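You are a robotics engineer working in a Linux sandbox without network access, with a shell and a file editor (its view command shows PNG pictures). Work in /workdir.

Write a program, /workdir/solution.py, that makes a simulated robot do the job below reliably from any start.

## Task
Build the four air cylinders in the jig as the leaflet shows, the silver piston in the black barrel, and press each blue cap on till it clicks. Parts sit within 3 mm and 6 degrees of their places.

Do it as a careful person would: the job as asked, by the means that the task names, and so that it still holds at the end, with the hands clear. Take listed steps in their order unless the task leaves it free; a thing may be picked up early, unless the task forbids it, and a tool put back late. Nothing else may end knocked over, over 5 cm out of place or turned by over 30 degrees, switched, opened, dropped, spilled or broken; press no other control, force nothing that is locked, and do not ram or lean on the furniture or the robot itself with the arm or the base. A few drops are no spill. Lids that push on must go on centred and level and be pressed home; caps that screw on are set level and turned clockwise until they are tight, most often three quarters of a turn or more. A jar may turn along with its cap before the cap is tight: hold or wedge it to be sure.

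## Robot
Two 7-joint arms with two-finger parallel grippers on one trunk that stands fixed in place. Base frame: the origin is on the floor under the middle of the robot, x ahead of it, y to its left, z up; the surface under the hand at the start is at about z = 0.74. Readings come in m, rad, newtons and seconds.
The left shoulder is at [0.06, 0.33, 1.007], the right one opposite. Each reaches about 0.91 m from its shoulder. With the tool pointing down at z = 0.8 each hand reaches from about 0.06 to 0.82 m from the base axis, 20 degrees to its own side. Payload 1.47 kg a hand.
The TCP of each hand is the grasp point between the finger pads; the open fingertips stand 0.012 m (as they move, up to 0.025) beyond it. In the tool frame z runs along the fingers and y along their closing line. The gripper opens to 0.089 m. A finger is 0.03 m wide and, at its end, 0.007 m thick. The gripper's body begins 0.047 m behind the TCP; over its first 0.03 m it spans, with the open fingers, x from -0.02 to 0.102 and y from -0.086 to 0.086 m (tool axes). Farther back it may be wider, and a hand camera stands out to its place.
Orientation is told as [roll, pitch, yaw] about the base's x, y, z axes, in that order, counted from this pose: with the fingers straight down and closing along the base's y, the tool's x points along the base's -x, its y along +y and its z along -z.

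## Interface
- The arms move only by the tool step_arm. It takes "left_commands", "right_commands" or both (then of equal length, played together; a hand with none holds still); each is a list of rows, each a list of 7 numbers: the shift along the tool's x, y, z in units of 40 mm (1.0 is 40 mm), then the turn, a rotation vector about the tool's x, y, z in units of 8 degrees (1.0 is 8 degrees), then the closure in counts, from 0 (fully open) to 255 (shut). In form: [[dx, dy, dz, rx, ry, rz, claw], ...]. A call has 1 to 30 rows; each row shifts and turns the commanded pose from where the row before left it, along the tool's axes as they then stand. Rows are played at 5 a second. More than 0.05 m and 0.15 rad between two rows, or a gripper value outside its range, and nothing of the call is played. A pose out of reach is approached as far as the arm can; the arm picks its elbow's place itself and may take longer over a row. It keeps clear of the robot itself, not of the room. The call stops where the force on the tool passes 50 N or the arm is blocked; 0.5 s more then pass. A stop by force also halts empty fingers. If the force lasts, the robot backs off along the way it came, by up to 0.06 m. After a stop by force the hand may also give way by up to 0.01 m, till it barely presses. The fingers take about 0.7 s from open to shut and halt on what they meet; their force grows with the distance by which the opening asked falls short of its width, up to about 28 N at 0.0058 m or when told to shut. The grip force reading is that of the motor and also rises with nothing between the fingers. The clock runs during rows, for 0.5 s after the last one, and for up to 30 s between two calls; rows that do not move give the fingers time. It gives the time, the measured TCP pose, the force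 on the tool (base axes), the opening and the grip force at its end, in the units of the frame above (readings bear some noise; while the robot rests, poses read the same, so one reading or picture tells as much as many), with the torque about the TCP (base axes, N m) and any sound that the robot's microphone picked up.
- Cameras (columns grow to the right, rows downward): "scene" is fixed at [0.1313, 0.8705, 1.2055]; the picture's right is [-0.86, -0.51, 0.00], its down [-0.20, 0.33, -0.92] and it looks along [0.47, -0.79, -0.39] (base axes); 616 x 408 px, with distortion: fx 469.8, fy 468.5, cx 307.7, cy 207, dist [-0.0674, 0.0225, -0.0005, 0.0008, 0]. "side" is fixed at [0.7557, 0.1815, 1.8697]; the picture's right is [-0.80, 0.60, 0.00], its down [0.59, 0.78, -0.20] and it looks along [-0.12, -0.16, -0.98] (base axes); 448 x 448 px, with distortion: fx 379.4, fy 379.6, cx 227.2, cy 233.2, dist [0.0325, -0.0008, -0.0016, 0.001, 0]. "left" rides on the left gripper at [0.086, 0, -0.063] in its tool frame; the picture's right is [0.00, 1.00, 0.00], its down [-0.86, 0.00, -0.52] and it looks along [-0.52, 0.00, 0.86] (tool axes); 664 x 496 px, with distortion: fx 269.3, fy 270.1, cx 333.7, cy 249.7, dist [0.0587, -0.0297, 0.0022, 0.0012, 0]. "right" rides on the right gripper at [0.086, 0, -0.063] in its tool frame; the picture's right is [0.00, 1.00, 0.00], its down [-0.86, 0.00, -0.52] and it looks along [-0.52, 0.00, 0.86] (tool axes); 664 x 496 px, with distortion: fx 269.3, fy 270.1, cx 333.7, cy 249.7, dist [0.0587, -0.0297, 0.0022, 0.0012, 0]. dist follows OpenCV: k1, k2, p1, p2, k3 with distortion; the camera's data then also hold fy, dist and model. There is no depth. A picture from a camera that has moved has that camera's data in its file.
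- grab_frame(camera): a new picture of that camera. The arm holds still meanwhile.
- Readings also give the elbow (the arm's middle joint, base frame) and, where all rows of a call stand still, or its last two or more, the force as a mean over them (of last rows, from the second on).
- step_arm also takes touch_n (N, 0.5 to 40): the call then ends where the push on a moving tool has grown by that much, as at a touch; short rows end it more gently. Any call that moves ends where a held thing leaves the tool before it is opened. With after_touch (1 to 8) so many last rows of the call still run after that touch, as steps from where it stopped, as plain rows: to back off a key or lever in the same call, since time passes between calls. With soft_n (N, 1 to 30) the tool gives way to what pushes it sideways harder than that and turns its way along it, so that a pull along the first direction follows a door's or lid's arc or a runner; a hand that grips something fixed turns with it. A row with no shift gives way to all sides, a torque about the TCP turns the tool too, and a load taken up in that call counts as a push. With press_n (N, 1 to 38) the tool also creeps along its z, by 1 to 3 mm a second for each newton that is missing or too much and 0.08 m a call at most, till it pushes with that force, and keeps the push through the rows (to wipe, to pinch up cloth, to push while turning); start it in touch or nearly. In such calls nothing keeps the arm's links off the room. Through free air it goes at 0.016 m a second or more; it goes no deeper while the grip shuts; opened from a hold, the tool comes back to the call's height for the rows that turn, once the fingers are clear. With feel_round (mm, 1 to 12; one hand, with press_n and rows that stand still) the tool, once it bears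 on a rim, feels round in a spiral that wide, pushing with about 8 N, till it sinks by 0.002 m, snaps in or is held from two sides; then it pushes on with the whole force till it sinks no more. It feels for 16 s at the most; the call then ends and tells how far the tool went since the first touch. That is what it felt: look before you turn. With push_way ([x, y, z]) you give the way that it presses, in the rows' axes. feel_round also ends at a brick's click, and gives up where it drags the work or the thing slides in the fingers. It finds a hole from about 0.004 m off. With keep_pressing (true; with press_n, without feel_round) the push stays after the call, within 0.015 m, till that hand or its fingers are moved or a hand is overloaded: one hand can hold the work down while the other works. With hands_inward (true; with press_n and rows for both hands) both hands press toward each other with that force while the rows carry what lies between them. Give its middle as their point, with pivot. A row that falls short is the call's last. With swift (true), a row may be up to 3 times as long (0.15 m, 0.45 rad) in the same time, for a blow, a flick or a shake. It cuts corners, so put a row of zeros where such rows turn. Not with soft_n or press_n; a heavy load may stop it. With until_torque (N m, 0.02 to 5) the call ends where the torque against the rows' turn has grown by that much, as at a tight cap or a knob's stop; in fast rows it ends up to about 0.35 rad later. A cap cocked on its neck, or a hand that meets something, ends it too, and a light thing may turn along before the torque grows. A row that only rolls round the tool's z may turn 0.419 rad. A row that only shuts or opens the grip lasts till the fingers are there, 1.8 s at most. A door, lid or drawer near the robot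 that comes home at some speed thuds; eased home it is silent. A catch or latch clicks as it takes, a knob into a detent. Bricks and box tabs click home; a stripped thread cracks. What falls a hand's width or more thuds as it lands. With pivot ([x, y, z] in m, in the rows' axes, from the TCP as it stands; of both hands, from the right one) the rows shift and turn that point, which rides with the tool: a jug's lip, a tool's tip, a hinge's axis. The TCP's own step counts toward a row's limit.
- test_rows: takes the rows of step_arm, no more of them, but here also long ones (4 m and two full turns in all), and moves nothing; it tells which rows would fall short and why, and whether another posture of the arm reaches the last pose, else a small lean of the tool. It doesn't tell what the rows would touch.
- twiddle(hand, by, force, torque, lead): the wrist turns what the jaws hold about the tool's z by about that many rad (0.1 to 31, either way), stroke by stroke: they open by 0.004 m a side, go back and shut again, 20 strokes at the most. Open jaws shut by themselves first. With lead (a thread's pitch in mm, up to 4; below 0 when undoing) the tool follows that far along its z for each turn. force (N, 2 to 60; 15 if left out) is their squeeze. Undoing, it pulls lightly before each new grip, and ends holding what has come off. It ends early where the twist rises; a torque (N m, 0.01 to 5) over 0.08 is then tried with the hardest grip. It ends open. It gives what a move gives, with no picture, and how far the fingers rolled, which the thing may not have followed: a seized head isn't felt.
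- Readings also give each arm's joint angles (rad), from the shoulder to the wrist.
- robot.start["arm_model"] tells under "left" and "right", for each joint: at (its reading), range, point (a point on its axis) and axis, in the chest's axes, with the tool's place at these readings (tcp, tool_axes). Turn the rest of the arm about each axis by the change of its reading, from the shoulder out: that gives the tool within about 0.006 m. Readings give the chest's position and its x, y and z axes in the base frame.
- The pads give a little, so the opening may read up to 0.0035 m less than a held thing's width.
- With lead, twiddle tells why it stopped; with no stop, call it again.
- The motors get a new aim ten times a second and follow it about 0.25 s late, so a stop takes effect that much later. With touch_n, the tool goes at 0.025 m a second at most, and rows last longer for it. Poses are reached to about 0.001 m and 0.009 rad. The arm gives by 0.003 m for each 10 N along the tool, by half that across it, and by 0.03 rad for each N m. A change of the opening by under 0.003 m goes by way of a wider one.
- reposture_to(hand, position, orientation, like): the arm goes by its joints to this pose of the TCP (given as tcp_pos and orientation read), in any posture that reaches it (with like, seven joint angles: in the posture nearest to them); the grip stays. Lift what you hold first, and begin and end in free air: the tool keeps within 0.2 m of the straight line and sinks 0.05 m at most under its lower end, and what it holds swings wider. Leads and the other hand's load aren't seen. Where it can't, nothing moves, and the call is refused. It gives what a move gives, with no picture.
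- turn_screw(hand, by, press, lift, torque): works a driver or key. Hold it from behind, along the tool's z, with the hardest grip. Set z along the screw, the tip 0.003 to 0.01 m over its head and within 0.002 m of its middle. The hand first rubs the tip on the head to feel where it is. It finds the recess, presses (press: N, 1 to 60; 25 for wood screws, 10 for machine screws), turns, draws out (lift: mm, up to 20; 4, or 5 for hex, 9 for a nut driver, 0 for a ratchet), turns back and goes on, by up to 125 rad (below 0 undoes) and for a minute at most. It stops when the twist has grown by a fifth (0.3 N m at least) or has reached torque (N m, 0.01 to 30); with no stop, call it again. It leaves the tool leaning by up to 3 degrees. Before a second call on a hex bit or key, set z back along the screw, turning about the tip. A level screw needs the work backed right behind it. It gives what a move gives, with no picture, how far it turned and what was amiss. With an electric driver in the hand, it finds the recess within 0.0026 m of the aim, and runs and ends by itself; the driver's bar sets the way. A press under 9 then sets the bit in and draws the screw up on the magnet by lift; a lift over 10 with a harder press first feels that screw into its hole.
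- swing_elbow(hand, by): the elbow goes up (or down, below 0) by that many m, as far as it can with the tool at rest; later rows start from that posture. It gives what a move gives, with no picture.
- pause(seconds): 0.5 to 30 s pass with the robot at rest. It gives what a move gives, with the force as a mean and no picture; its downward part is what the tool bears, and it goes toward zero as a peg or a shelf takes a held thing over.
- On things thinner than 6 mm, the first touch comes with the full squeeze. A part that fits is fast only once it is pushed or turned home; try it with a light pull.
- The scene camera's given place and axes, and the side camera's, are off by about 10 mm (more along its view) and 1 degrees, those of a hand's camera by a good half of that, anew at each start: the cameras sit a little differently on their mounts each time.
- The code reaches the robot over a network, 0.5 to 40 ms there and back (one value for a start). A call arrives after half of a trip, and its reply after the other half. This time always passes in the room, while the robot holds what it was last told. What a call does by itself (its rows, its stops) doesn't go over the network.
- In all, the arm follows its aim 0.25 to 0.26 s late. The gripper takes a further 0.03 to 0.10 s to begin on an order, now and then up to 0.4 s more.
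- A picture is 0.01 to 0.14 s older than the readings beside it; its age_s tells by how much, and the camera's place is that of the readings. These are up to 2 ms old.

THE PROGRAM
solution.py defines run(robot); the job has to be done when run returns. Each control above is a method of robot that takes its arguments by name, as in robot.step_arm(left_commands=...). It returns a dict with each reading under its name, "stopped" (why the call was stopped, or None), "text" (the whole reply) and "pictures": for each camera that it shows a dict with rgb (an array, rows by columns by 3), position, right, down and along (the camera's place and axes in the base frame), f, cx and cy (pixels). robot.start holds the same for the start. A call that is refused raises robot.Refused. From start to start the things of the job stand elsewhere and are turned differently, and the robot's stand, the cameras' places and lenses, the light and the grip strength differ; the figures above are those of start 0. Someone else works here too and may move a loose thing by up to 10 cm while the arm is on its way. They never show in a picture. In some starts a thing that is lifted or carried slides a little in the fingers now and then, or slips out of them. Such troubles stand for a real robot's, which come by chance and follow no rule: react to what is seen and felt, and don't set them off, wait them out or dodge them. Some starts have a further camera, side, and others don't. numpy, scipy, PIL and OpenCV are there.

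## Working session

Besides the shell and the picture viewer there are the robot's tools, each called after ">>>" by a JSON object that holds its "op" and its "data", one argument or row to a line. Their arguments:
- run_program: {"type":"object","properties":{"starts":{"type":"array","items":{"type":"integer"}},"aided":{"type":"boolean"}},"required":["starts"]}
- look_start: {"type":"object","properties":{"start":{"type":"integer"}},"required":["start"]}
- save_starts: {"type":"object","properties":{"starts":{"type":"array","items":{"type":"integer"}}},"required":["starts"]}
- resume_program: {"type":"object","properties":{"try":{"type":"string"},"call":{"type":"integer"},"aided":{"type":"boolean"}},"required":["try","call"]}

Start 0 reads:
clock: 0.0
left_tcp_pos: [0.4904, 0.2112, 0.9971]
left_orientation: [0.0, 0.0, 0.0]
left_ft_force: [0.2, -0.2, 0.6]
left_moment: [0.0, 0.01, 0.02]
left_width: 0.0889
left_gripper_force: 0.0
left_joint angles: [1.798, -0.545, -1.29, 2.03, -0.539, 1.318, -2.44]
left_elbow: [0.1415, 0.4545, 1.265]
right_tcp_pos: [0.4321, -0.1665, 1.0679]
right_orientation: [0.0, -0.002, 0.0]
right_ft_force: [-1.1, 0.9, -0.2]
right_moment: [0.01, 0.0, -0.05]
right_width: 0.0886
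right_gripper_force: 0.0
right_joint angles: [1.478, -0.424, -0.866, 1.998, -0.323, 1.435, -2.438]
right_elbow: [0.091, -0.4229, 1.2884]
chest position: [-0.0, 0.0001, 1.0069]
chest axes: [[1.0, 0.0, 0.0], [0.0, 1.0, 0.0], [0.0, 0.0, 1.0]]
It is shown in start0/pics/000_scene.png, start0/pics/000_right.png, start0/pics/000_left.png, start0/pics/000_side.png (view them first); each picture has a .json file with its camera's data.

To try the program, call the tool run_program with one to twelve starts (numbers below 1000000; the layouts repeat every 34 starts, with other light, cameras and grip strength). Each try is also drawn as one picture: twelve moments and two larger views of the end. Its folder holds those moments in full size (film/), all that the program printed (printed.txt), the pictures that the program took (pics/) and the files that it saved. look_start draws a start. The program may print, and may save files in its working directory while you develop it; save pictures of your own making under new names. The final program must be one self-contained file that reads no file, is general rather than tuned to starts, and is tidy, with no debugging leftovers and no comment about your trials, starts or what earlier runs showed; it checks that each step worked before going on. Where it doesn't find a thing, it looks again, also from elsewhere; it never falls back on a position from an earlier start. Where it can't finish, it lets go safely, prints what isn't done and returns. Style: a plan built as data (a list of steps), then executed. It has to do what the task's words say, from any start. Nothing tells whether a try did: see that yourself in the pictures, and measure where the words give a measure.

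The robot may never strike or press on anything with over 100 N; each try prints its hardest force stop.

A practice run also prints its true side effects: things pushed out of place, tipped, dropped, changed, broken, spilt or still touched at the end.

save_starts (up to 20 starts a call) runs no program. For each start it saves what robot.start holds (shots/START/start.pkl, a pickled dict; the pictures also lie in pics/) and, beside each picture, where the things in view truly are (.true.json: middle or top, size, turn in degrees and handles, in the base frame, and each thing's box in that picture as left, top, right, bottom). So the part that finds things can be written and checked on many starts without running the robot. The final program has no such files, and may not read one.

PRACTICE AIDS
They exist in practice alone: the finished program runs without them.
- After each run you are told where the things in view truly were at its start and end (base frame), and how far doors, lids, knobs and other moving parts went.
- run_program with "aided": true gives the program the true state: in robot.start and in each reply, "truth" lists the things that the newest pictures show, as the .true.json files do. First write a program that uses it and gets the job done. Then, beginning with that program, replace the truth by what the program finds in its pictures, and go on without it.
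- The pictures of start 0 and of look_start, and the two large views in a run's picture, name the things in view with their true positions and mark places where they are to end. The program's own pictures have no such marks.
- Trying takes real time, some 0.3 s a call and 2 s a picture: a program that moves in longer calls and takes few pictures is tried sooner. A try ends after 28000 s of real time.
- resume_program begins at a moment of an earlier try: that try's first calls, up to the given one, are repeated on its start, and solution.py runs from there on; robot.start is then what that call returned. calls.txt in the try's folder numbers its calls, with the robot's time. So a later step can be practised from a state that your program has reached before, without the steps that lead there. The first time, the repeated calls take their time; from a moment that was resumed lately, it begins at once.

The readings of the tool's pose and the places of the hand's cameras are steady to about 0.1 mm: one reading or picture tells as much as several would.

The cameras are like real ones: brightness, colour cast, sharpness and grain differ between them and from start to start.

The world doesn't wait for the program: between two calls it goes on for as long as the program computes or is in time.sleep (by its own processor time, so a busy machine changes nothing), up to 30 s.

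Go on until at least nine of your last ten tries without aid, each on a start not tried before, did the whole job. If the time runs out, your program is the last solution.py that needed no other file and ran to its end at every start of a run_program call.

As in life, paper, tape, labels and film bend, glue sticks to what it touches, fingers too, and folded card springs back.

```bash
cd /workdir; ls -laR . | head -50; for f in start0/pics/*.json; do echo $f; cat $f; echo; done; nproc; free -g; python3 -c "import cv2, scipy, numpy; print(cv2.__version__, scipy.__version__, numpy.__version__)"; pip list 2>/dev/null
```

```text
.:
total 16
drwxr-xr-x  4 agent agent 4096 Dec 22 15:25 .
drwxr-xr-x 22 root  root  4096 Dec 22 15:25 ..
drwxr-xr-x  2 agent agent 4096 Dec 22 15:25 pics
drwxr-xr-x  3 agent agent 4096 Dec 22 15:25 start0

./pics:
total 8
drwxr-xr-x 2 agent agent 4096 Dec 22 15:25 .
drwxr-xr-x 4 agent agent 4096 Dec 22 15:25 ..

./start0:
total 12
drwxr-xr-x 3 agent agent 4096 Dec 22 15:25 .
drwxr-xr-x 4 agent agent 4096 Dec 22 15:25 ..
drwxr-xr-x 2 agent agent 4096 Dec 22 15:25 pics

./start0/pics:
total 1372
drwxr-xr-x 2 agent agent   4096 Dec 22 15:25 .
drwxr-xr-x 3 agent agent   4096 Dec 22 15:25 ..
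-rw-r--r-- 1 agent agent    275 Jan  1  1970 000_left.json
-rw-r--r-- 1 agent agent 386984 Jan  1  1970 000_left.png
-rw-r--r-- 1 agent agent    274 Jan  1  1970 000_right.json
-rw-r--r-- 1 agent agent 370552 Jan  1  1970 000_right.png
-rw-r--r-- 1 agent agent    276 Jan  1  1970 000_scene.json
-rw-r--r-- 1 agent agent 328505 Jan  1  1970 000_scene.png
-rw-r--r-- 1 agent agent    275 Jan  1  1970 000_side.json
-rw-r--r-- 1 agent agent 284920 Jan  1  1970 000_side.png
start0/pics/000_left.json
{"position": [0.4039, 0.2108, 1.0602], "right": [-0.0012, 1.0, -0.0017], "down": [0.8557, 0.0019, 0.5176], "along": [0.5176, -0.0008, -0.8557], "f": 269.3, "cx": 333.7, "cy": 249.7, "fy": 270.1, "dist": [0.0587, -0.0297, 0.0022, 0.0012, 0], "model": "radial", "age_s": 0.047}
start0/pics/000_right.json
{"position": [0.3459, -0.1668, 1.13], "right": [-0.0008, 1.0, -0.0011], "down": [0.8551, 0.0012, 0.5185], "along": [0.5185, -0.0005, -0.8551], "f": 269.3, "cx": 333.7, "cy": 249.7, "fy": 270.1, "dist": [0.0587, -0.0297, 0.0022, 0.0012, 0], "model": "radial", "age_s": 0.027}
start0/pics/000_scene.json
{"position": [0.1313, 0.8705, 1.2055], "right": [-0.86, -0.5103, 0.0], "down": [-0.1971, 0.3322, -0.9224], "along": [0.4707, -0.7932, -0.3863], "f": 469.8, "cx": 307.7, "cy": 207.0, "fy": 468.5, "dist": [-0.0674, 0.0225, -0.0005, 0.0008, 0], "model": "radial", "age_s": 0.049}
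start0/pics/000_side.json
{"position": [0.7557, 0.1815, 1.8697], "right": [-0.7969, 0.6041, 0.0], "down": [0.5921, 0.7811, -0.1982], "along": [-0.1197, -0.158, -0.9802], "f": 379.4, "cx": 227.2, "cy": 233.2, "fy": 379.6, "dist": [0.0325, -0.0008, -0.0016, 0.001, 0], "model": "radial", "age_s": 0.061}
2
               total        used        free      shared  buff/cache   available
Mem:               3           0           3           0           0           3
Swap:              0           0           0
4.12.0 1.16.1 2.3.5
```

View /workdir/start0/pics/000_scene.png

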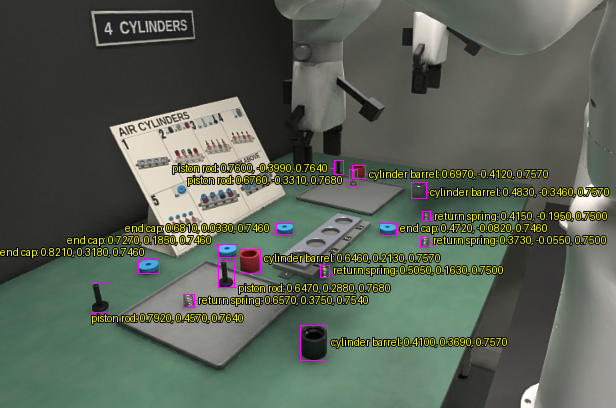

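View /workdir/start0/pics/000_right.png

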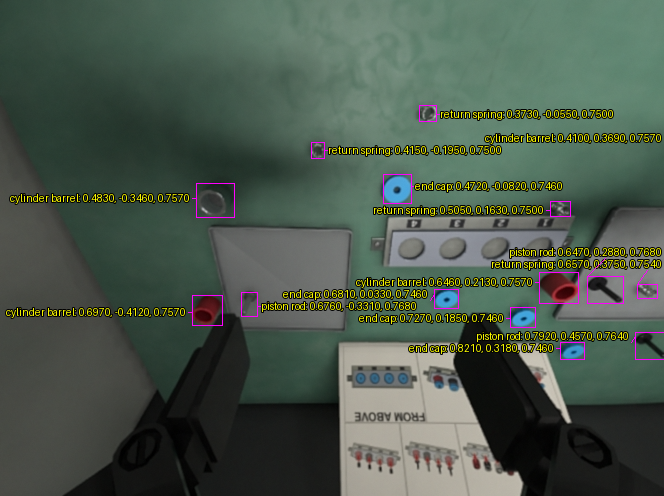

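View /workdir/start0/pics/000_left.png

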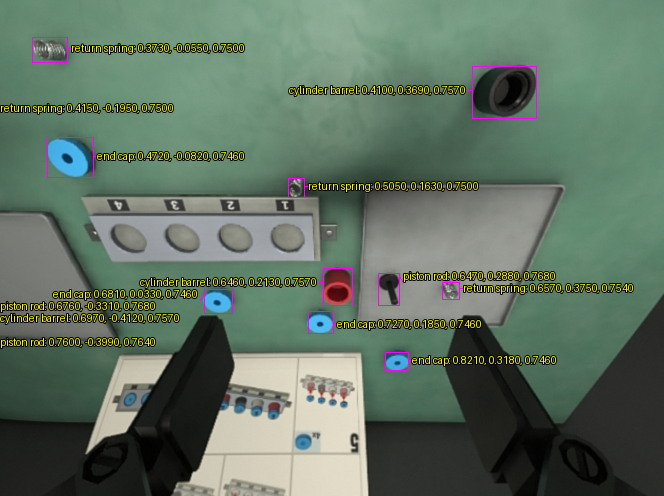

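View /workdir/start0/pics/000_side.png

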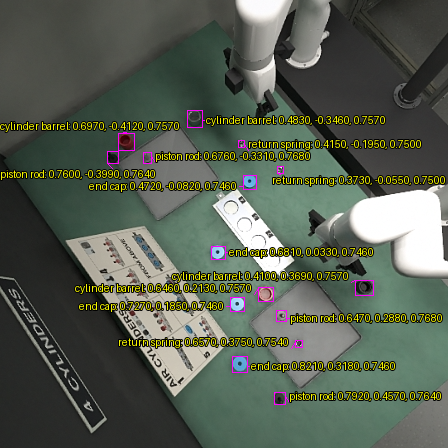

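>>> {"op": "save_starts", "data": {
  "starts": [0,1,2,3,4,5,6,7,8,9,10,11,12,13,14,15,16,17,18,19]
}}

```text
shots/0: start.pkl, pics/000_scene.true.json, pics/000_right.true.json, pics/000_left.true.json, pics/000_side.true.json
shots/1: start.pkl, pics/000_scene.true.json, pics/000_right.true.json, pics/000_left.true.json, pics/000_side.true.json
shots/2: start.pkl, pics/000_scene.true.json, pics/000_right.true.json, pics/000_left.true.json, pics/000_side.true.json
shots/3: start.pkl, pics/000_scene.true.json, pics/000_right.true.json, pics/000_left.true.json, pics/000_side.true.json
shots/4: start.pkl, pics/000_scene.true.json, pics/000_right.true.json, pics/000_left.true.json, pics/000_side.true.json
shots/5: start.pkl, pics/000_scene.true.json, pics/000_right.true.json, pics/000_left.true.json, pics/000_side.true.json
shots/6: start.pkl, pics/000_scene.true.json, pics/000_right.true.json, pics/000_left.true.json, pics/000_side.true.json
shots/7: start.pkl, pics/000_scene.true.json, pics/000_right.true.json, pics/000_left.true.json, pics/000_side.true.json
shots/8: start.pkl, pics/000_scene.true.json, pics/000_right.true.json, pics/000_left.true.json, pics/000_side.true.json
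shots/9: start.pkl, pics/000_scene.true.json, pics/000_right.true.json, pics/000_left.true.json, pics/000_side.true.json
shots/10: start.pkl, pics/000_scene.true.json, pics/000_right.true.json, pics/000_left.true.json, pics/000_side.true.json
shots/11: start.pkl, pics/000_scene.true.json, pics/000_right.true.json, pics/000_left.true.json, pics/000_side.true.json
shots/12: start.pkl, pics/000_scene.true.json, pics/000_right.true.json, pics/000_left.true.json, pics/000_side.true.json
shots/13: start.pkl, pics/000_scene.true.json, pics/000_right.true.json, pics/000_left.true.json, pics/000_side.true.json
shots/14: start.pkl, pics/000_scene.true.json, pics/000_right.true.json, pics/000_left.true.json, pics/000_side.true.json
shots/15: start.pkl, pics/000_scene.true.json, pics/000_right.true.json, pics/000_left.true.json, pics/000_side.true.json
shots/16: start.pkl, pics/000_scene.true.json, pics/000_right.true.json, pics/000_left.true.json, pics/000_side.true.json
shots/17: start.pkl, pics/000_scene.true.json, pics/000_right.true.json, pics/000_left.true.json, pics/000_side.true.json
shots/18: start.pkl, pics/000_scene.true.json, pics/000_right.true.json, pics/000_left.true.json, pics/000_side.true.json
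shots/19: start.pkl, pics/000_scene.true.json, pics/000_right.true.json, pics/000_left.true.json, pics/000_side.true.json
```

```bash
cd /workdir; ls -R shots | head -40; cat shots/0/pics/*side*.true.json
```

```text
shots:
0
1
10
11
12
13
14
15
16
17
18
19
2
3
4
5
6
7
8
9

shots/0:
pics
start.pkl

shots/0/pics:
000_left.json
000_left.png
000_left.true.json
000_right.json
000_right.png
000_right.true.json
000_scene.json
000_scene.png
000_scene.true.json
000_side.json
000_side.png
000_side.true.json

{"time_s": 0.0, "things": [{"name": "cylinder barrel", "centre": [0.646, 0.213, 0.757], "size": [0.04, 0.04, 0.035], "yaw": 160.0, "tilt": 0, "foot_top_z": [0.74, 0.775], "box": [258, 287, 273, 301]}, {"name": "piston rod", "centre": [0.76, -0.399, 0.764], "size": [0.029, 0.029, 0.048], "yaw": 71.0, "tilt": 0, "foot_top_z": [0.74, 0.788], "box": [107, 151, 118, 163]}, {"name": "return spring", "centre": [0.505, 0.163, 0.75], "size": [0.017, 0.016, 0.019], "yaw": 160.0, "tilt": 0, "foot_top_z": [0.74, 0.759]}, {"name": "cylinder barrel", "centre": [0.483, -0.346, 0.757], "size": [0.04, 0.04, 0.035], "yaw": 128.0, "tilt": 0, "foot_top_z": [0.74, 0.775], "box": [187, 110, 202, 127]}, {"name": "piston rod", "centre": [0.792, 0.457, 0.764], "size": [0.029, 0.029, 0.048], "yaw": -39.0, "tilt": 0, "foot_top_z": [0.74, 0.788], "box": [274, 392, 285, 404]}, {"name": "return spring", "centre": [0.415, -0.195, 0.75], "size": [0.017, 0.016, 0.019], "yaw": 16.0, "tilt": 0, "foot_top_z": [0.74, 0.759], "box": [238, 140, 244, 147]}, {"name": "cylinder barrel", "centre": [0.41, 0.369, 0.757], "size": [0.04, 0.04, 0.035], "yaw": 37.0, "tilt": 0, "foot_top_z": [0.74, 0.775], "box": [355, 280, 373, 295]}, {"name": "piston rod", "centre": [0.676, -0.331, 0.768], "size": [0.023, 0.023, 0.048],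 "yaw": -82.0, "tilt": 0, "foot_top_z": [0.744, 0.792], "box": [143, 152, 151, 163]}, {"name": "return spring", "centre": [0.657, 0.375, 0.754], "size": [0.017, 0.016, 0.019], "yaw": 155.0, "tilt": 0, "foot_top_z": [0.744, 0.763], "box": [295, 340, 302, 347]}, {"name": "cylinder barrel", "centre": [0.697, -0.412, 0.757], "size": [0.04, 0.04, 0.035], "yaw": 105.0, "tilt": 0, "foot_top_z": [0.74, 0.775], "box": [118, 133, 134, 150]}, {"name": "piston rod", "centre": [0.647, 0.288, 0.768], "size": [0.029, 0.029, 0.048], "yaw": -46.0, "tilt": 0, "foot_top_z": [0.744, 0.792], "box": [276, 310, 286, 321]}, {"name": "return spring", "centre": [0.373, -0.055, 0.75], "size": [0.017, 0.016, 0.019], "yaw": -144.0, "tilt": 0, "foot_top_z": [0.74, 0.759], "box": [277, 166, 283, 173]}, {"name": "end cap", "centre": [0.821, 0.318, 0.746], "size": [0.04, 0.04, 0.013], "yaw": -164.0, "tilt": 0, "foot_top_z": [0.74, 0.753], "box": [232, 356, 247, 372]}, {"name": "end cap", "centre": [0.681, 0.033, 0.746], "size": [0.04, 0.04, 0.013], "yaw": -142.0, "tilt": 0, "foot_top_z": [0.74, 0.753], "box": [211, 246, 225, 259]}, {"name": "end cap", "centre": [0.727, 0.185, 0.746], "size": [0.04, 0.04, 0.013], "yaw": -160.0, "tilt": 0, "foot_top_z": [0.74, 0.753], "box": [230, 297, 244, 311]}, {"name": "end cap", "centre": [0.472, -0.082, 0.746], "size": [0.04, 0.04, 0.013], "yaw": -155.0, "tilt": 0, "foot_top_z": [0.74, 0.753], "box": [243, 175, 256, 189]}]}
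```

>>> {"op": "save_starts", "data": {
  "starts": [20,21,22,23,24,25,26,27,28,29,30,31,32,33]
}}

```text
shots/20: start.pkl, pics/000_scene.true.json, pics/000_right.true.json, pics/000_left.true.json, pics/000_side.true.json
shots/21: start.pkl, pics/000_scene.true.json, pics/000_right.true.json, pics/000_left.true.json, pics/000_side.true.json
shots/22: start.pkl, pics/000_scene.true.json, pics/000_right.true.json, pics/000_left.true.json, pics/000_side.true.json
shots/23: start.pkl, pics/000_scene.true.json, pics/000_right.true.json, pics/000_left.true.json, pics/000_side.true.json
shots/24: start.pkl, pics/000_scene.true.json, pics/000_right.true.json, pics/000_left.true.json, pics/000_side.true.json
shots/25: start.pkl, pics/000_scene.true.json, pics/000_right.true.json, pics/000_left.true.json, pics/000_side.true.json
shots/26: start.pkl, pics/000_scene.true.json, pics/000_right.true.json, pics/000_left.true.json, pics/000_side.true.json
shots/27: start.pkl, pics/000_scene.true.json, pics/000_right.true.json, pics/000_left.true.json, pics/000_side.true.json
shots/28: start.pkl, pics/000_scene.true.json, pics/000_right.true.json, pics/000_left.true.json, pics/000_side.true.json
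shots/29: start.pkl, pics/000_scene.true.json, pics/000_right.true.json, pics/000_left.true.json, pics/000_side.true.json
shots/30: start.pkl, pics/000_scene.true.json, pics/000_right.true.json, pics/000_left.true.json, pics/000_side.true.json
shots/31: start.pkl, pics/000_scene.true.json, pics/000_right.true.json, pics/000_left.true.json, pics/000_side.true.json
shots/32: start.pkl, pics/000_scene.true.json, pics/000_right.true.json, pics/000_left.true.json, pics/000_side.true.json
shots/33: start.pkl, pics/000_scene.true.json, pics/000_right.true.json, pics/000_left.true.json, pics/000_side.true.json
```

```bash
cd /workdir; python3 -c "
import pickle
s=pickle.load(open('shots/0/start.pkl','rb'))
for k,v in s.items():
    if k=='pictures':
        for c,p in v.items(): print(c,{a:(b if a!='rgb' else b.shape) for a,b in p.items()})
    else: print(k,repr(v))
import cv2
im=cv2.imread('shots/0/pics/000_scene.png')
cv2.imwrite('/tmp/a.png',cv2.resize(im[80:300,80:400],None,fx=4,fy=4,interpolation=cv2.INTER_CUBIC))
"; pip list 2>&1 | head -50; which gcc g++ cc
```

```text
stopped None
text 'clock: 0.0\nleft_tcp_pos: [0.4904, 0.2112, 0.9971]\nleft_orientation: [0.0, 0.0, 0.0]\nleft_ft_force: [0.2, -0.2, 0.6]\nleft_moment: [0.0, 0.01, 0.02]\nleft_width: 0.0889\nleft_gripper_force: 0.0\nleft_joint angles: [1.798, -0.545, -1.29, 2.03, -0.539, 1.318, -2.44]\nleft_elbow: [0.1415, 0.4545, 1.265]\nright_tcp_pos: [0.4321, -0.1665, 1.0679]\nright_orientation: [0.0, -0.002, 0.0]\nright_ft_force: [-1.1, 0.9, -0.2]\nright_moment: [0.01, 0.0, -0.05]\nright_width: 0.0886\nright_gripper_force: 0.0\nright_joint angles: [1.478, -0.424, -0.866, 1.998, -0.323, 1.435, -2.438]\nright_elbow: [0.091, -0.4229, 1.2884]\nchest position: [-0.0, 0.0001, 1.0069]\nchest axes: [[1.0, 0.0, 0.0], [0.0, 1.0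, 0.0], [0.0, 0.0, 1.0]]'
clock 0.0
left_tcp_pos [0.4904, 0.2112, 0.9971]
left_orientation [0.0, 0.0, 0.0]
left_ft_force [0.2, -0.2, 0.6]
left_moment [0.0, 0.01, 0.02]
left_width 0.0889
left_gripper_force 0.0
left_joint angles [1.798, -0.545, -1.29, 2.03, -0.539, 1.318, -2.44]
left_elbow [0.1415, 0.4545, 1.265]
right_tcp_pos [0.4321, -0.1665, 1.0679]
right_orientation [0.0, -0.002, 0.0]
right_ft_force [-1.1, 0.9, -0.2]
right_moment [0.01, 0.0, -0.05]
right_width 0.0886
right_gripper_force 0.0
right_joint angles [1.478, -0.424, -0.866, 1.998, -0.323, 1.435, -2.438]
right_elbow [0.091, -0.4229, 1.2884]
chest position [-0.0, 0.0001, 1.0069]
chest axes [[1.0, 0.0, 0.0], [0.0, 1.0, 0.0], [0.0, 0.0, 1.0]]
scene {'position': array([0.1313, 0.8705, 1.2055]), 'right': array([-0.86  , -0.5103,  0.    ]), 'down': array([-0.1971,  0.3322, -0.9224]), 'along': array([ 0.4707, -0.7932, -0.3863]), 'f': 469.8, 'cx': 307.7, 'cy': 207.0, 'fy': 468.5, 'dist': array([-0.0674,  0.0225, -0.0005,  0.0008,  0.    ]), 'model': 'radial', 'age_s': 0.049, 'rgb': (408, 616, 3)}
right {'position': array([ 0.3459, -0.1668,  1.13  ]), 'right': array([-8.0e-04,  1.0e+00, -1.1e-03]), 'down': array([0.8551, 0.0012, 0.5185]), 'along': array([ 5.185e-01, -5.000e-04, -8.551e-01]), 'f': 269.3, 'cx': 333.7, 'cy': 249.7, 'fy': 270.1, 'dist': array([ 0.0587, -0.0297,  0.0022,  0.0012,  0.    ]), 'model': 'radial', 'age_s': 0.027, 'rgb': (496, 664, 3)}
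left {'position': array([0.4039, 0.2108, 1.0602]), 'right': array([-0.0012,  1.    , -0.0017]), 'down': array([0.8557, 0.0019, 0.5176]), 'along': array([ 5.176e-01, -8.000e-04, -8.557e-01]), 'f': 269.3, 'cx': 333.7, 'cy': 249.7, 'fy': 270.1, 'dist': array([ 0.0587, -0.0297,  0.0022,  0.0012,  0.    ]), 'model': 'radial', 'age_s': 0.047, 'rgb': (496, 664, 3)}
side {'position': array([0.7557, 0.1815, 1.8697]), 'right': array([-0.7969,  0.6041,  0.    ]), 'down': array([ 0.5921,  0.7811, -0.1982]), 'along': array([-0.1197, -0.158 , -0.9802]), 'f': 379.4, 'cx': 227.2, 'cy': 233.2, 'fy': 379.6, 'dist': array([ 0.0325, -0.0008, -0.0016,  0.001 ,  0.    ]), 'model': 'radial', 'age_s': 0.061, 'rgb': (448, 448, 3)}
arm_model {'left': {'at': [1.79839, -0.54419, -1.29067, 2.02964, -0.53983, 1.31755, -2.44049], 'range': [[-3.05433, 3.05433], [-2.02458, 2.05949], [-3.05433, 3.05433], [-0.05236, 3.15905], [-3.05433, 3.05433], [-1.65806, 3.10669], [-3.05433, 3.05433]], 'point': [[0.06, 0.33, 0.0], [0.06, 0.33, 0.0], [0.0942, 0.4778, 0.2507], [0.1406, 0.4543, 0.2582], [0.4324, 0.2601, 0.2367], [0.4324, 0.2601, 0.2367], [0.4905, 0.2111, 0.1398]], 'axis': [[0.0, 0.0, -1.0], [0.9742, -0.2257, 0.0], [-0.1169, -0.5044, -0.8555], [0.4549, 0.7386, -0.4976], [-0.7398, 0.6245, 0.2505], [0.645, 0.7642, 0.0], [-0.0001, 0.0001, 1.0]], 'slides': [False, False, False, False, False, False, False], 'tcp': [0.4905, 0.2111, -0.01], 'tool_axes': [[-1.0, 0.0, -0.0001], [0.0, 1.0, -0.0001], [0.0001, -0.0001, -1.0]]}, 'right': {'at': [1.47742, -0.42394, -0.86516, 1.99823, -0.32236, 1.43431, -2.43753], 'range': [[-3.05433, 3.05433], [-2.02458, 2.05949], [-3.05433, 3.05433], [-0.05236, 3.15905], [-3.05433, 3.05433], [-1.65806, 3.10669], [-3.05433, 3.05433]], 'point': [[0.06, -0.33, 0.0], [0.06, -0.33, 0.0], [0.0488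, -0.45, 0.2671], [0.0915, -0.4228, 0.2811], [0.3737, -0.2156, 0.3076], [0.3737, -0.2156, 0.3076], [0.4318, -0.1664, 0.2107]], 'axis': [[0.0, 0.0, 1.0], [-0.9957, 0.0932, 0.0], [-0.0383, -0.4095, 0.9115], [-0.5811, 0.7512, 0.3131], [0.7557, 0.6409, -0.1351], [-0.6469, 0.7626, -0.0009], [0.0013, -0.0001, -1.0]], 'slides': [False, False, False, False, False, False, False], 'tcp': [0.432, -0.1664, 0.0609], 'tool_axes': [[-1.0, 0.0006, -0.0013], [0.0006, 1.0, -0.0001], [0.0013, -0.0001, -1.0]]}}
bash: line 25: pip: command not foundwhich: no gcc in (/usr/local/sbin:/usr/local/bin:/usr/sbin:/usr/bin:/sbin:/bin)
which: no g++ in (/usr/local/sbin:/usr/local/bin:/usr/sbin:/usr/bin:/sbin:/bin)
which: no cc in (/usr/local/sbin:/usr/local/bin:/usr/sbin:/usr/bin:/sbin:/bin)
```

View /tmp/a.png

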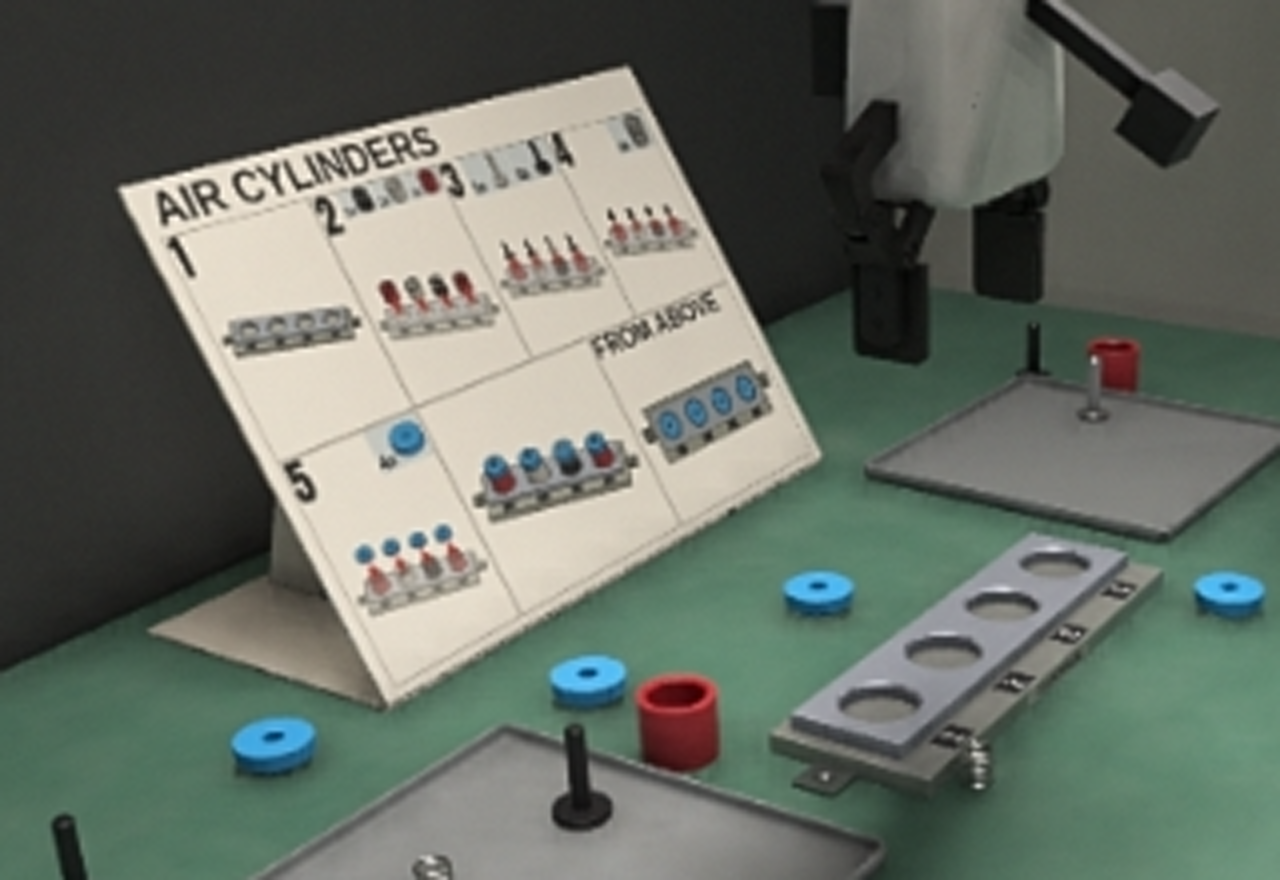

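```bash
cd /workdir; python3 -c "
import cv2,numpy as np
for n,(a,b) in enumerate([(0,12),(12,24),(24,34)]):
    ims=[cv2.resize(cv2.imread(f'shots/{i}/pics/000_scene.png'),(616,408)) for i in range(a,b)]
    while len(ims)<12: ims.append(ims[0]*0)
    cv2.imwrite(f'/tmp/m{n}.png',np.vstack([np.hstack(ims[r*3:r*3+3]) for r in range(4)]))
"; python3 - <<'E'
import sys,os
print(sys.version)
import site
for p in site.getsitepackages():
    if os.path.exists(p): print(os.listdir(p))
E
```

```text
3.13.15 (main, Aug  5 2026, 12:25:43) [GCC 15.3.0]
['numpy.libs', 'mujoco', 'glfw', 'absl', 'numpy', 'mujoco.libs', 'pyopengl-3.1.10.dist-info', 'scipy', 'scipy-1.16.1.dist-info', 'pillow-12.3.0.dist-info', 'fsspec-2024.12.0.dist-info', 'fsspec', 'numpy-2.3.5.dist-info', 'importlib_resources', 'absl_py-2.2.2.dist-info', 'etils', 'glfw-2.10.0.dist-info', 'OpenGL', 'zipp', 'mujoco-3.10.0.dist-info', '__pycache__', 'PIL', 'pillow.libs', 'etils-1.12.0.dist-info', 'typing_extensions-4.15.0.dist-info', 'typing_extensions.py', 'importlib_resources-6.4.4.dist-info', 'zipp-3.21.0.dist-info', 'scipy.libs']
```

View /tmp/m0.png

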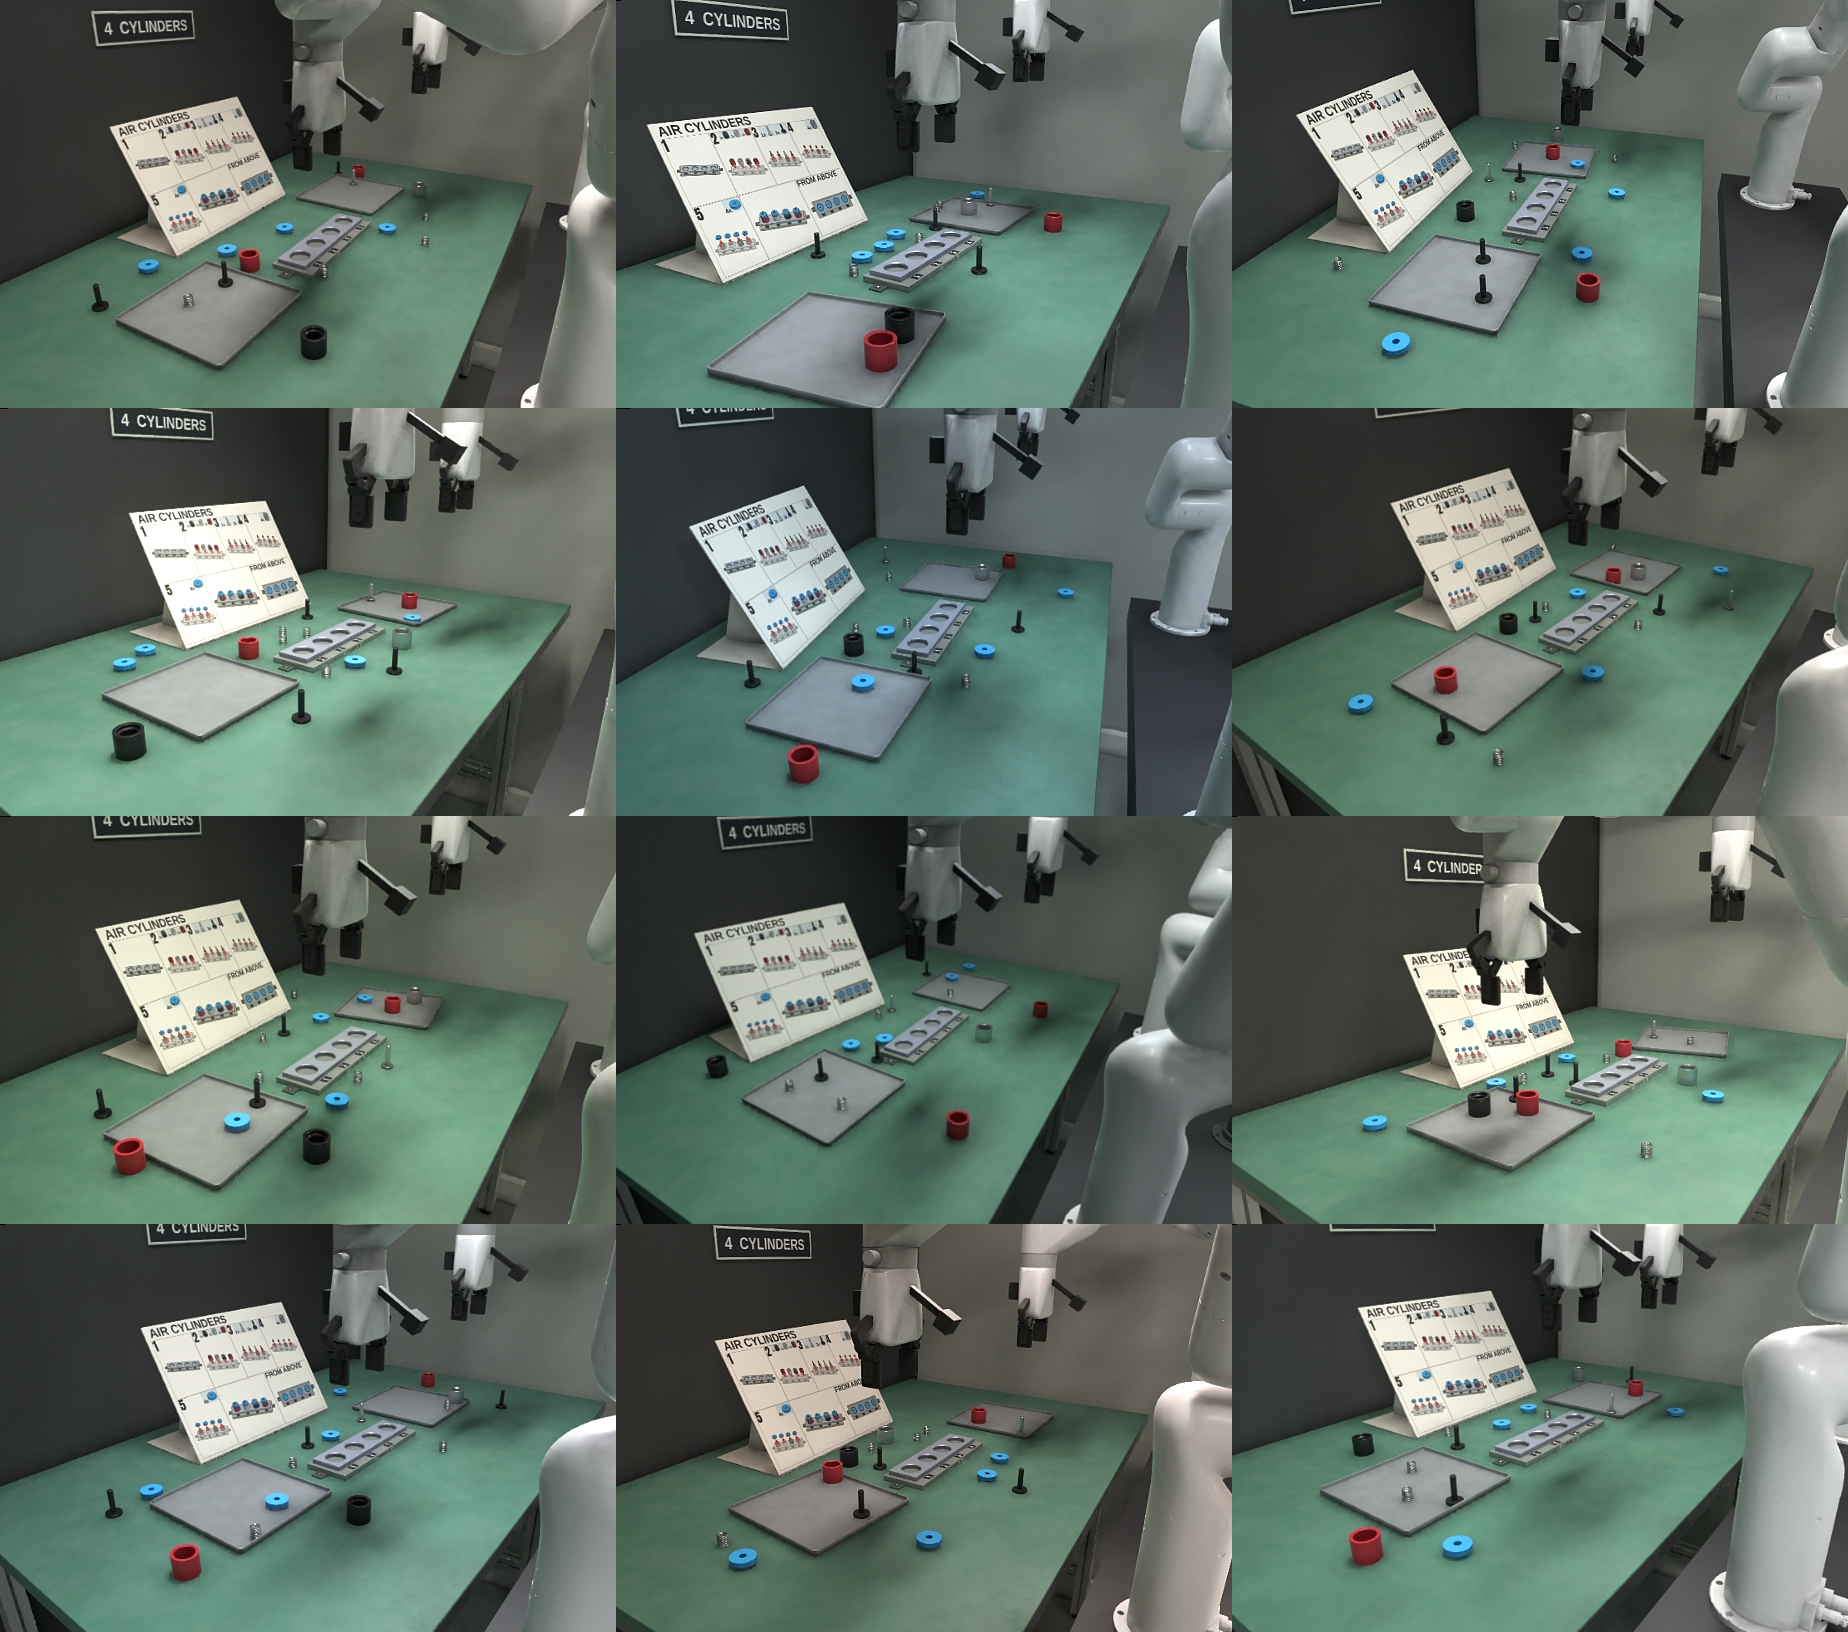

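```bash
cd /workdir; mkdir -p dev; cat > dev/truth.py <<'E'
import json,glob,numpy as np,pickle
def things(i):
    out={}
    for f in glob.glob(f'/workdir/shots/{i}/pics/*.true.json'):
        for t in json.load(open(f))['things']:
            out[(t['name'],tuple(t.get('centre',t.get('top',[0]))))]=t
    return list(out.values())
if __name__=='__main__':
    import cv2
    im=np.full((800,1400,3),255,np.uint8)
    col={'cylinder barrel':(0,0,255),'piston rod':(0,0,0),'return spring':(0,160,0),'end cap':(255,100,0)}
    for i in range(34):
        T=things(i); s=pickle.load(open(f'/workdir/shots/{i}/start.pkl','rb'))
        P=np.array([t['centre'] for t in T])
        d=np.linalg.norm(P[:,None,:2]-P[None,:,:2],axis=2)+np.eye(len(P))
        print(i,len(T),set(t['tilt'] for t in T),sorted(set(t['foot_top_z'][0] for t in T)),P.min(0)[:2],P.max(0)[:2],round(d.min(),3),s['left_tcp_pos'],s['right_tcp_pos'],s['chest position'],list(s['pictures']), s['pictures']['left']['f'],s['pictures']['left']['rgb'].shape)
        for t in T:
            cv2.circle(im,(int(700-t['centre'][1]*1200),int(1150-t['centre'][0]*1200)),4,col.get(t['name'],(255,0,255)),-1)
    for x in np.arange(.3,.95,.1): cv2.putText(im,f'{x:.1f}',(0,int(1150-x*1200)),0,.5,0)
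    for y in np.arange(-.5,.55,.1): cv2.putText(im,f'{y:.1f}',(int(690-y*1200),790),0,.5,0)
    cv2.imwrite('/tmp/a.png',im)
E
python3 dev/truth.py
```

```text
0 16 {0} [0.74, 0.744] [ 0.373 -0.412] [0.821 0.457] 0.064 [0.4904, 0.2112, 0.9971] [0.4321, -0.1665, 1.0679] [-0.0, 0.0001, 1.0069] ['scene', 'right', 'left', 'side'] 269.3 (496, 664, 3)
1 16 {0} [0.74, 0.744] [ 0.418 -0.635] [0.759 0.183] 0.041 [0.4624, 0.0169, 0.9957] [0.4846, -0.4407, 1.0729] [-0.0002, 0.0001, 1.007] ['scene', 'right', 'left', 'side'] 269.3 (496, 664, 3)
2 16 {0} [0.74, 0.744] [ 0.396 -0.58 ] [0.85  0.393] 0.081 [0.4613, 0.0382, 1.0183] [0.4242, -0.4086, 1.0505] [0.0, -0.0, 1.007] ['scene', 'right', 'left', 'side'] 269.3 (496, 664, 3)
3 16 {0} [0.74, 0.744] [ 0.451 -0.352] [0.891 0.494] 0.053 [0.4077, 0.2188, 1.0354] [0.4353, -0.1572, 1.0258] [-0.0, -0.0, 1.0072] ['scene', 'right', 'left', 'side'] 269.3 (496, 664, 3)
4 16 {0} [0.74, 0.744] [ 0.323 -0.595] [0.865 0.379] 0.063 [0.4537, 0.0903, 1.0392] [0.4438, -0.3827, 1.0903] [0.0001, 0.0001, 1.0068] ['scene', 'right', 'left', 'side'] 269.3 (496, 664, 3)
5 16 {0} [0.74, 0.744] [ 0.334 -0.554] [0.758 0.393] 0.057 [0.4523, 0.0981, 1.0293] [0.3826, -0.2601, 1.0829] [0.0001, -0.0001, 1.0072] ['scene', 'right', 'left', 'side'] 269.3 (496, 664, 3)
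6 16 {0} [0.74, 0.744] [ 0.429 -0.503] [0.85  0.349] 0.059 [0.4471, 0.1197, 1.0155] [0.4515, -0.3414, 1.0652] [-0.0001, -0.0, 1.007] ['scene', 'right', 'left', 'side'] 269.3 (496, 664, 3)
7 16 {0} [0.74, 0.744] [ 0.336 -0.548] [0.849 0.335] 0.053 [0.4218, 0.1904, 1.0548] [0.3586, -0.157, 1.0906] [-0.0001, -0.0, 1.007] ['scene', 'right', 'left', 'side'] 269.3 (496, 664, 3)
8 16 {0} [0.74, 0.744] [ 0.368 -0.503] [0.786 0.295] 0.06 [0.5545, 0.1984, 0.9825] [0.3924, -0.245, 1.0824] [-0.0, 0.0002, 1.0072] ['scene', 'right', 'left', 'side'] 269.3 (496, 664, 3)
9 16 {0} [0.74, 0.744] [ 0.422 -0.603] [0.829 0.398] 0.061 [0.4514, 0.102, 0.9806] [0.4403, -0.2936, 1.019] [0.0001, -0.0001, 1.007] ['scene', 'right', 'left', 'side'] 269.3 (496, 664, 3)
10 16 {0} [0.74, 0.744] [ 0.356 -0.3  ] [0.729 0.491] 0.056 [0.4863, 0.2902, 1.0036] [0.4284, -0.1752, 1.0012] [-0.0001, 0.0001, 1.007] ['scene', 'right', 'left', 'side'] 269.3 (496, 664, 3)
11 16 {0} [0.74, 0.744] [ 0.416 -0.456] [0.823 0.535] 0.064 [0.4214, 0.1913, 1.0172] [0.4347, -0.158, 1.0123] [-0.0001, 0.0, 1.0069] ['scene', 'right', 'left', 'side'] 269.3 (496, 664, 3)
12 16 {0} [0.74, 0.744] [ 0.327 -0.496] [0.874 0.297] 0.068 [0.3804, 0.0928, 1.0615] [0.3811, -0.2627, 1.0907] [0.0, -0.0, 1.007] ['scene', 'right', 'left', 'side'] 269.3 (496, 664, 3)
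13 16 {0} [0.74, 0.744] [ 0.36  -0.479] [0.839 0.369] 0.051 [0.4299, 0.1717, 1.0092] [0.4146, -0.2055, 1.0802] [-0.0002, -0.0, 1.0072] ['scene', 'right', 'left', 'side'] 269.3 (496, 664, 3)
14 16 {0} [0.74, 0.744] [ 0.432 -0.46 ] [0.77  0.515] 0.064 [0.5796, 0.2734, 0.983] [0.447, -0.1195, 1.0291] [0.0001, -0.0001, 1.0069] ['scene', 'right', 'left', 'side'] 269.3 (496, 664, 3)
15 16 {0} [0.74, 0.744] [ 0.4  -0.41] [0.84  0.453] 0.052 [0.4843, 0.2039, 0.994] [0.44, -0.1443, 1.0581] [0.0, -0.0001, 1.0069] ['scene', 'right', 'left', 'side'] 269.3 (496, 664, 3)
16 16 {0} [0.74, 0.744] [ 0.384 -0.551] [0.853 0.42 ] 0.079 [0.5077, 0.0767, 1.0781] [0.4962, -0.371, 1.0079] [-0.0, 0.0001, 1.0071] ['scene', 'right', 'left', 'side'] 269.3 (496, 664, 3)
17 16 {0} [0.74, 0.744] [ 0.404 -0.472] [0.887 0.35 ] 0.069 [0.4616, 0.0342, 0.9913] [0.5052, -0.3229, 0.9806] [0.0, 0.0001, 1.0069] ['scene', 'right', 'left', 'side'] 269.3 (496, 664, 3)
18 16 {0} [0.74, 0.744] [ 0.312 -0.504] [0.869 0.335] 0.059 [0.4424, 0.1358, 1.0223] [0.4063, -0.2217, 1.0659] [0.0, -0.0, 1.007] ['scene', 'right', 'left', 'side'] 269.3 (496, 664, 3)
19 16 {0} [0.74, 0.744] [ 0.43  -0.551] [0.798 0.42 ] 0.059 [0.4294, 0.1723, 1.0478] [0.4148, -0.2055, 1.0193] [0.0001, -0.0, 1.0069] ['scene', 'right', 'left', 'side'] 269.3 (496, 664, 3)
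20 16 {0} [0.74, 0.744] [ 0.377 -0.529] [0.757 0.364] 0.064 [0.39, 0.5572, 1.0676] [0.415, -0.205, 1.0547] [0.0001, 0.0, 1.007] ['scene', 'right', 'left', 'side'] 269.3 (496, 664, 3)
21 16 {0, 11} [0.738, 0.74, 0.744] [ 0.369 -0.289] [0.843 0.46 ] 0.059 [0.4233, 0.187, 1.0511] [0.4443, -0.1293, 1.04] [-0.0, -0.0, 1.0069] ['scene', 'right', 'left', 'side'] 269.3 (496, 664, 3)
22 16 {0} [0.74, 0.744] [ 0.385 -0.47 ] [0.745 0.408] 0.056 [0.4573, 0.0691, 0.9927] [0.4126, -0.3391, 1.0563] [0.0002, -0.0, 1.0072] ['scene', 'right', 'left', 'side'] 269.3 (496, 664, 3)
23 16 {0} [0.74, 0.744] [ 0.381 -0.534] [0.861 0.395] 0.063 [0.3844, 0.0739, 1.0829] [0.3875, -0.2528, 1.058] [0.0, -0.0, 1.007] ['scene', 'right', 'left', 'side'] 269.3 (496, 664, 3)
24 16 {0} [0.74, 0.744] [ 0.369 -0.49 ] [0.91  0.492] 0.066 [0.4625, 0.1749, 1.0332] [0.4148, -0.2051, 1.0172] [0.0001, -0.0001, 1.0069] ['scene', 'right', 'left', 'side'] 269.3 (496, 664, 3)
25 16 {0} [0.74, 0.744] [ 0.432 -0.527] [0.893 0.428] 0.052 [0.4337, 0.1615, 1.0549] [0.3851, -0.2568, 1.0578] [-0.0, 0.0001, 1.0071] ['scene', 'right', 'left', 'side'] 269.3 (496, 664, 3)
26 16 {0, 9} [0.738, 0.74, 0.744] [ 0.391 -0.475] [0.74  0.317] 0.047 [0.4282, 0.1753, 1.0019] [0.501, -0.236, 0.9879] [-0.0, -0.0002, 1.007] ['scene', 'right', 'left', 'side'] 269.3 (496, 664, 3)
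27 16 {0, 18} [0.74, 0.744] [ 0.359 -0.48 ] [0.762 0.372] 0.052 [0.5612, 0.334, 1.0204] [0.4238, -0.1863, 1.0613] [-0.0001, 0.0001, 1.007] ['scene', 'right', 'left', 'side'] 269.3 (496, 664, 3)
28 16 {0} [0.74, 0.744] [ 0.354 -0.525] [0.851 0.418] 0.07 [0.449, 0.1123, 1.0368] [0.4442, -0.3586, 0.986] [0.0001, -0.0, 1.007] ['scene', 'right', 'left', 'side'] 269.3 (496, 664, 3)
29 16 {0} [0.74, 0.744] [ 0.415 -0.589] [0.778 0.413] 0.051 [0.4531, 0.0951, 1.0218] [0.3936, -0.2437, 1.0905] [-0.0001, -0.0001, 1.007] ['scene', 'right', 'left', 'side'] 269.3 (496, 664, 3)
30 16 {0} [0.74, 0.744] [ 0.336 -0.522] [0.875 0.432] 0.082 [0.3868, 0.06, 1.0576] [0.4448, -0.2545, 1.0276] [-0.0, -0.0, 1.0069] ['scene', 'right', 'left', 'side'] 269.3 (496, 664, 3)
31 16 {0, 8} [0.739, 0.74, 0.744] [ 0.4   -0.484] [0.859 0.478] 0.069 [0.4349, 0.1578, 1.0411] [0.4348, -0.1586, 1.0203] [-0.0, 0.0, 1.007] ['scene', 'right', 'left', 'side'] 269.3 (496, 664, 3)
32 16 {0} [0.74, 0.744] [ 0.362 -0.427] [0.845 0.548] 0.058 [0.4082, 0.2184, 1.0904] [0.4161, -0.2029, 1.0734] [-0.0001, 0.0001, 1.007] ['scene', 'right', 'left', 'side'] 269.3 (496, 664, 3)
33 16 {0} [0.74, 0.744] [ 0.334 -0.434] [0.882 0.518] 0.099 [0.4214, 0.1912, 1.086] [0.4109, -0.2132, 1.0814] [-0.0, 0.0, 1.0069] ['scene', 'right', 'left', 'side'] 269.3 (496, 664, 3)
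```

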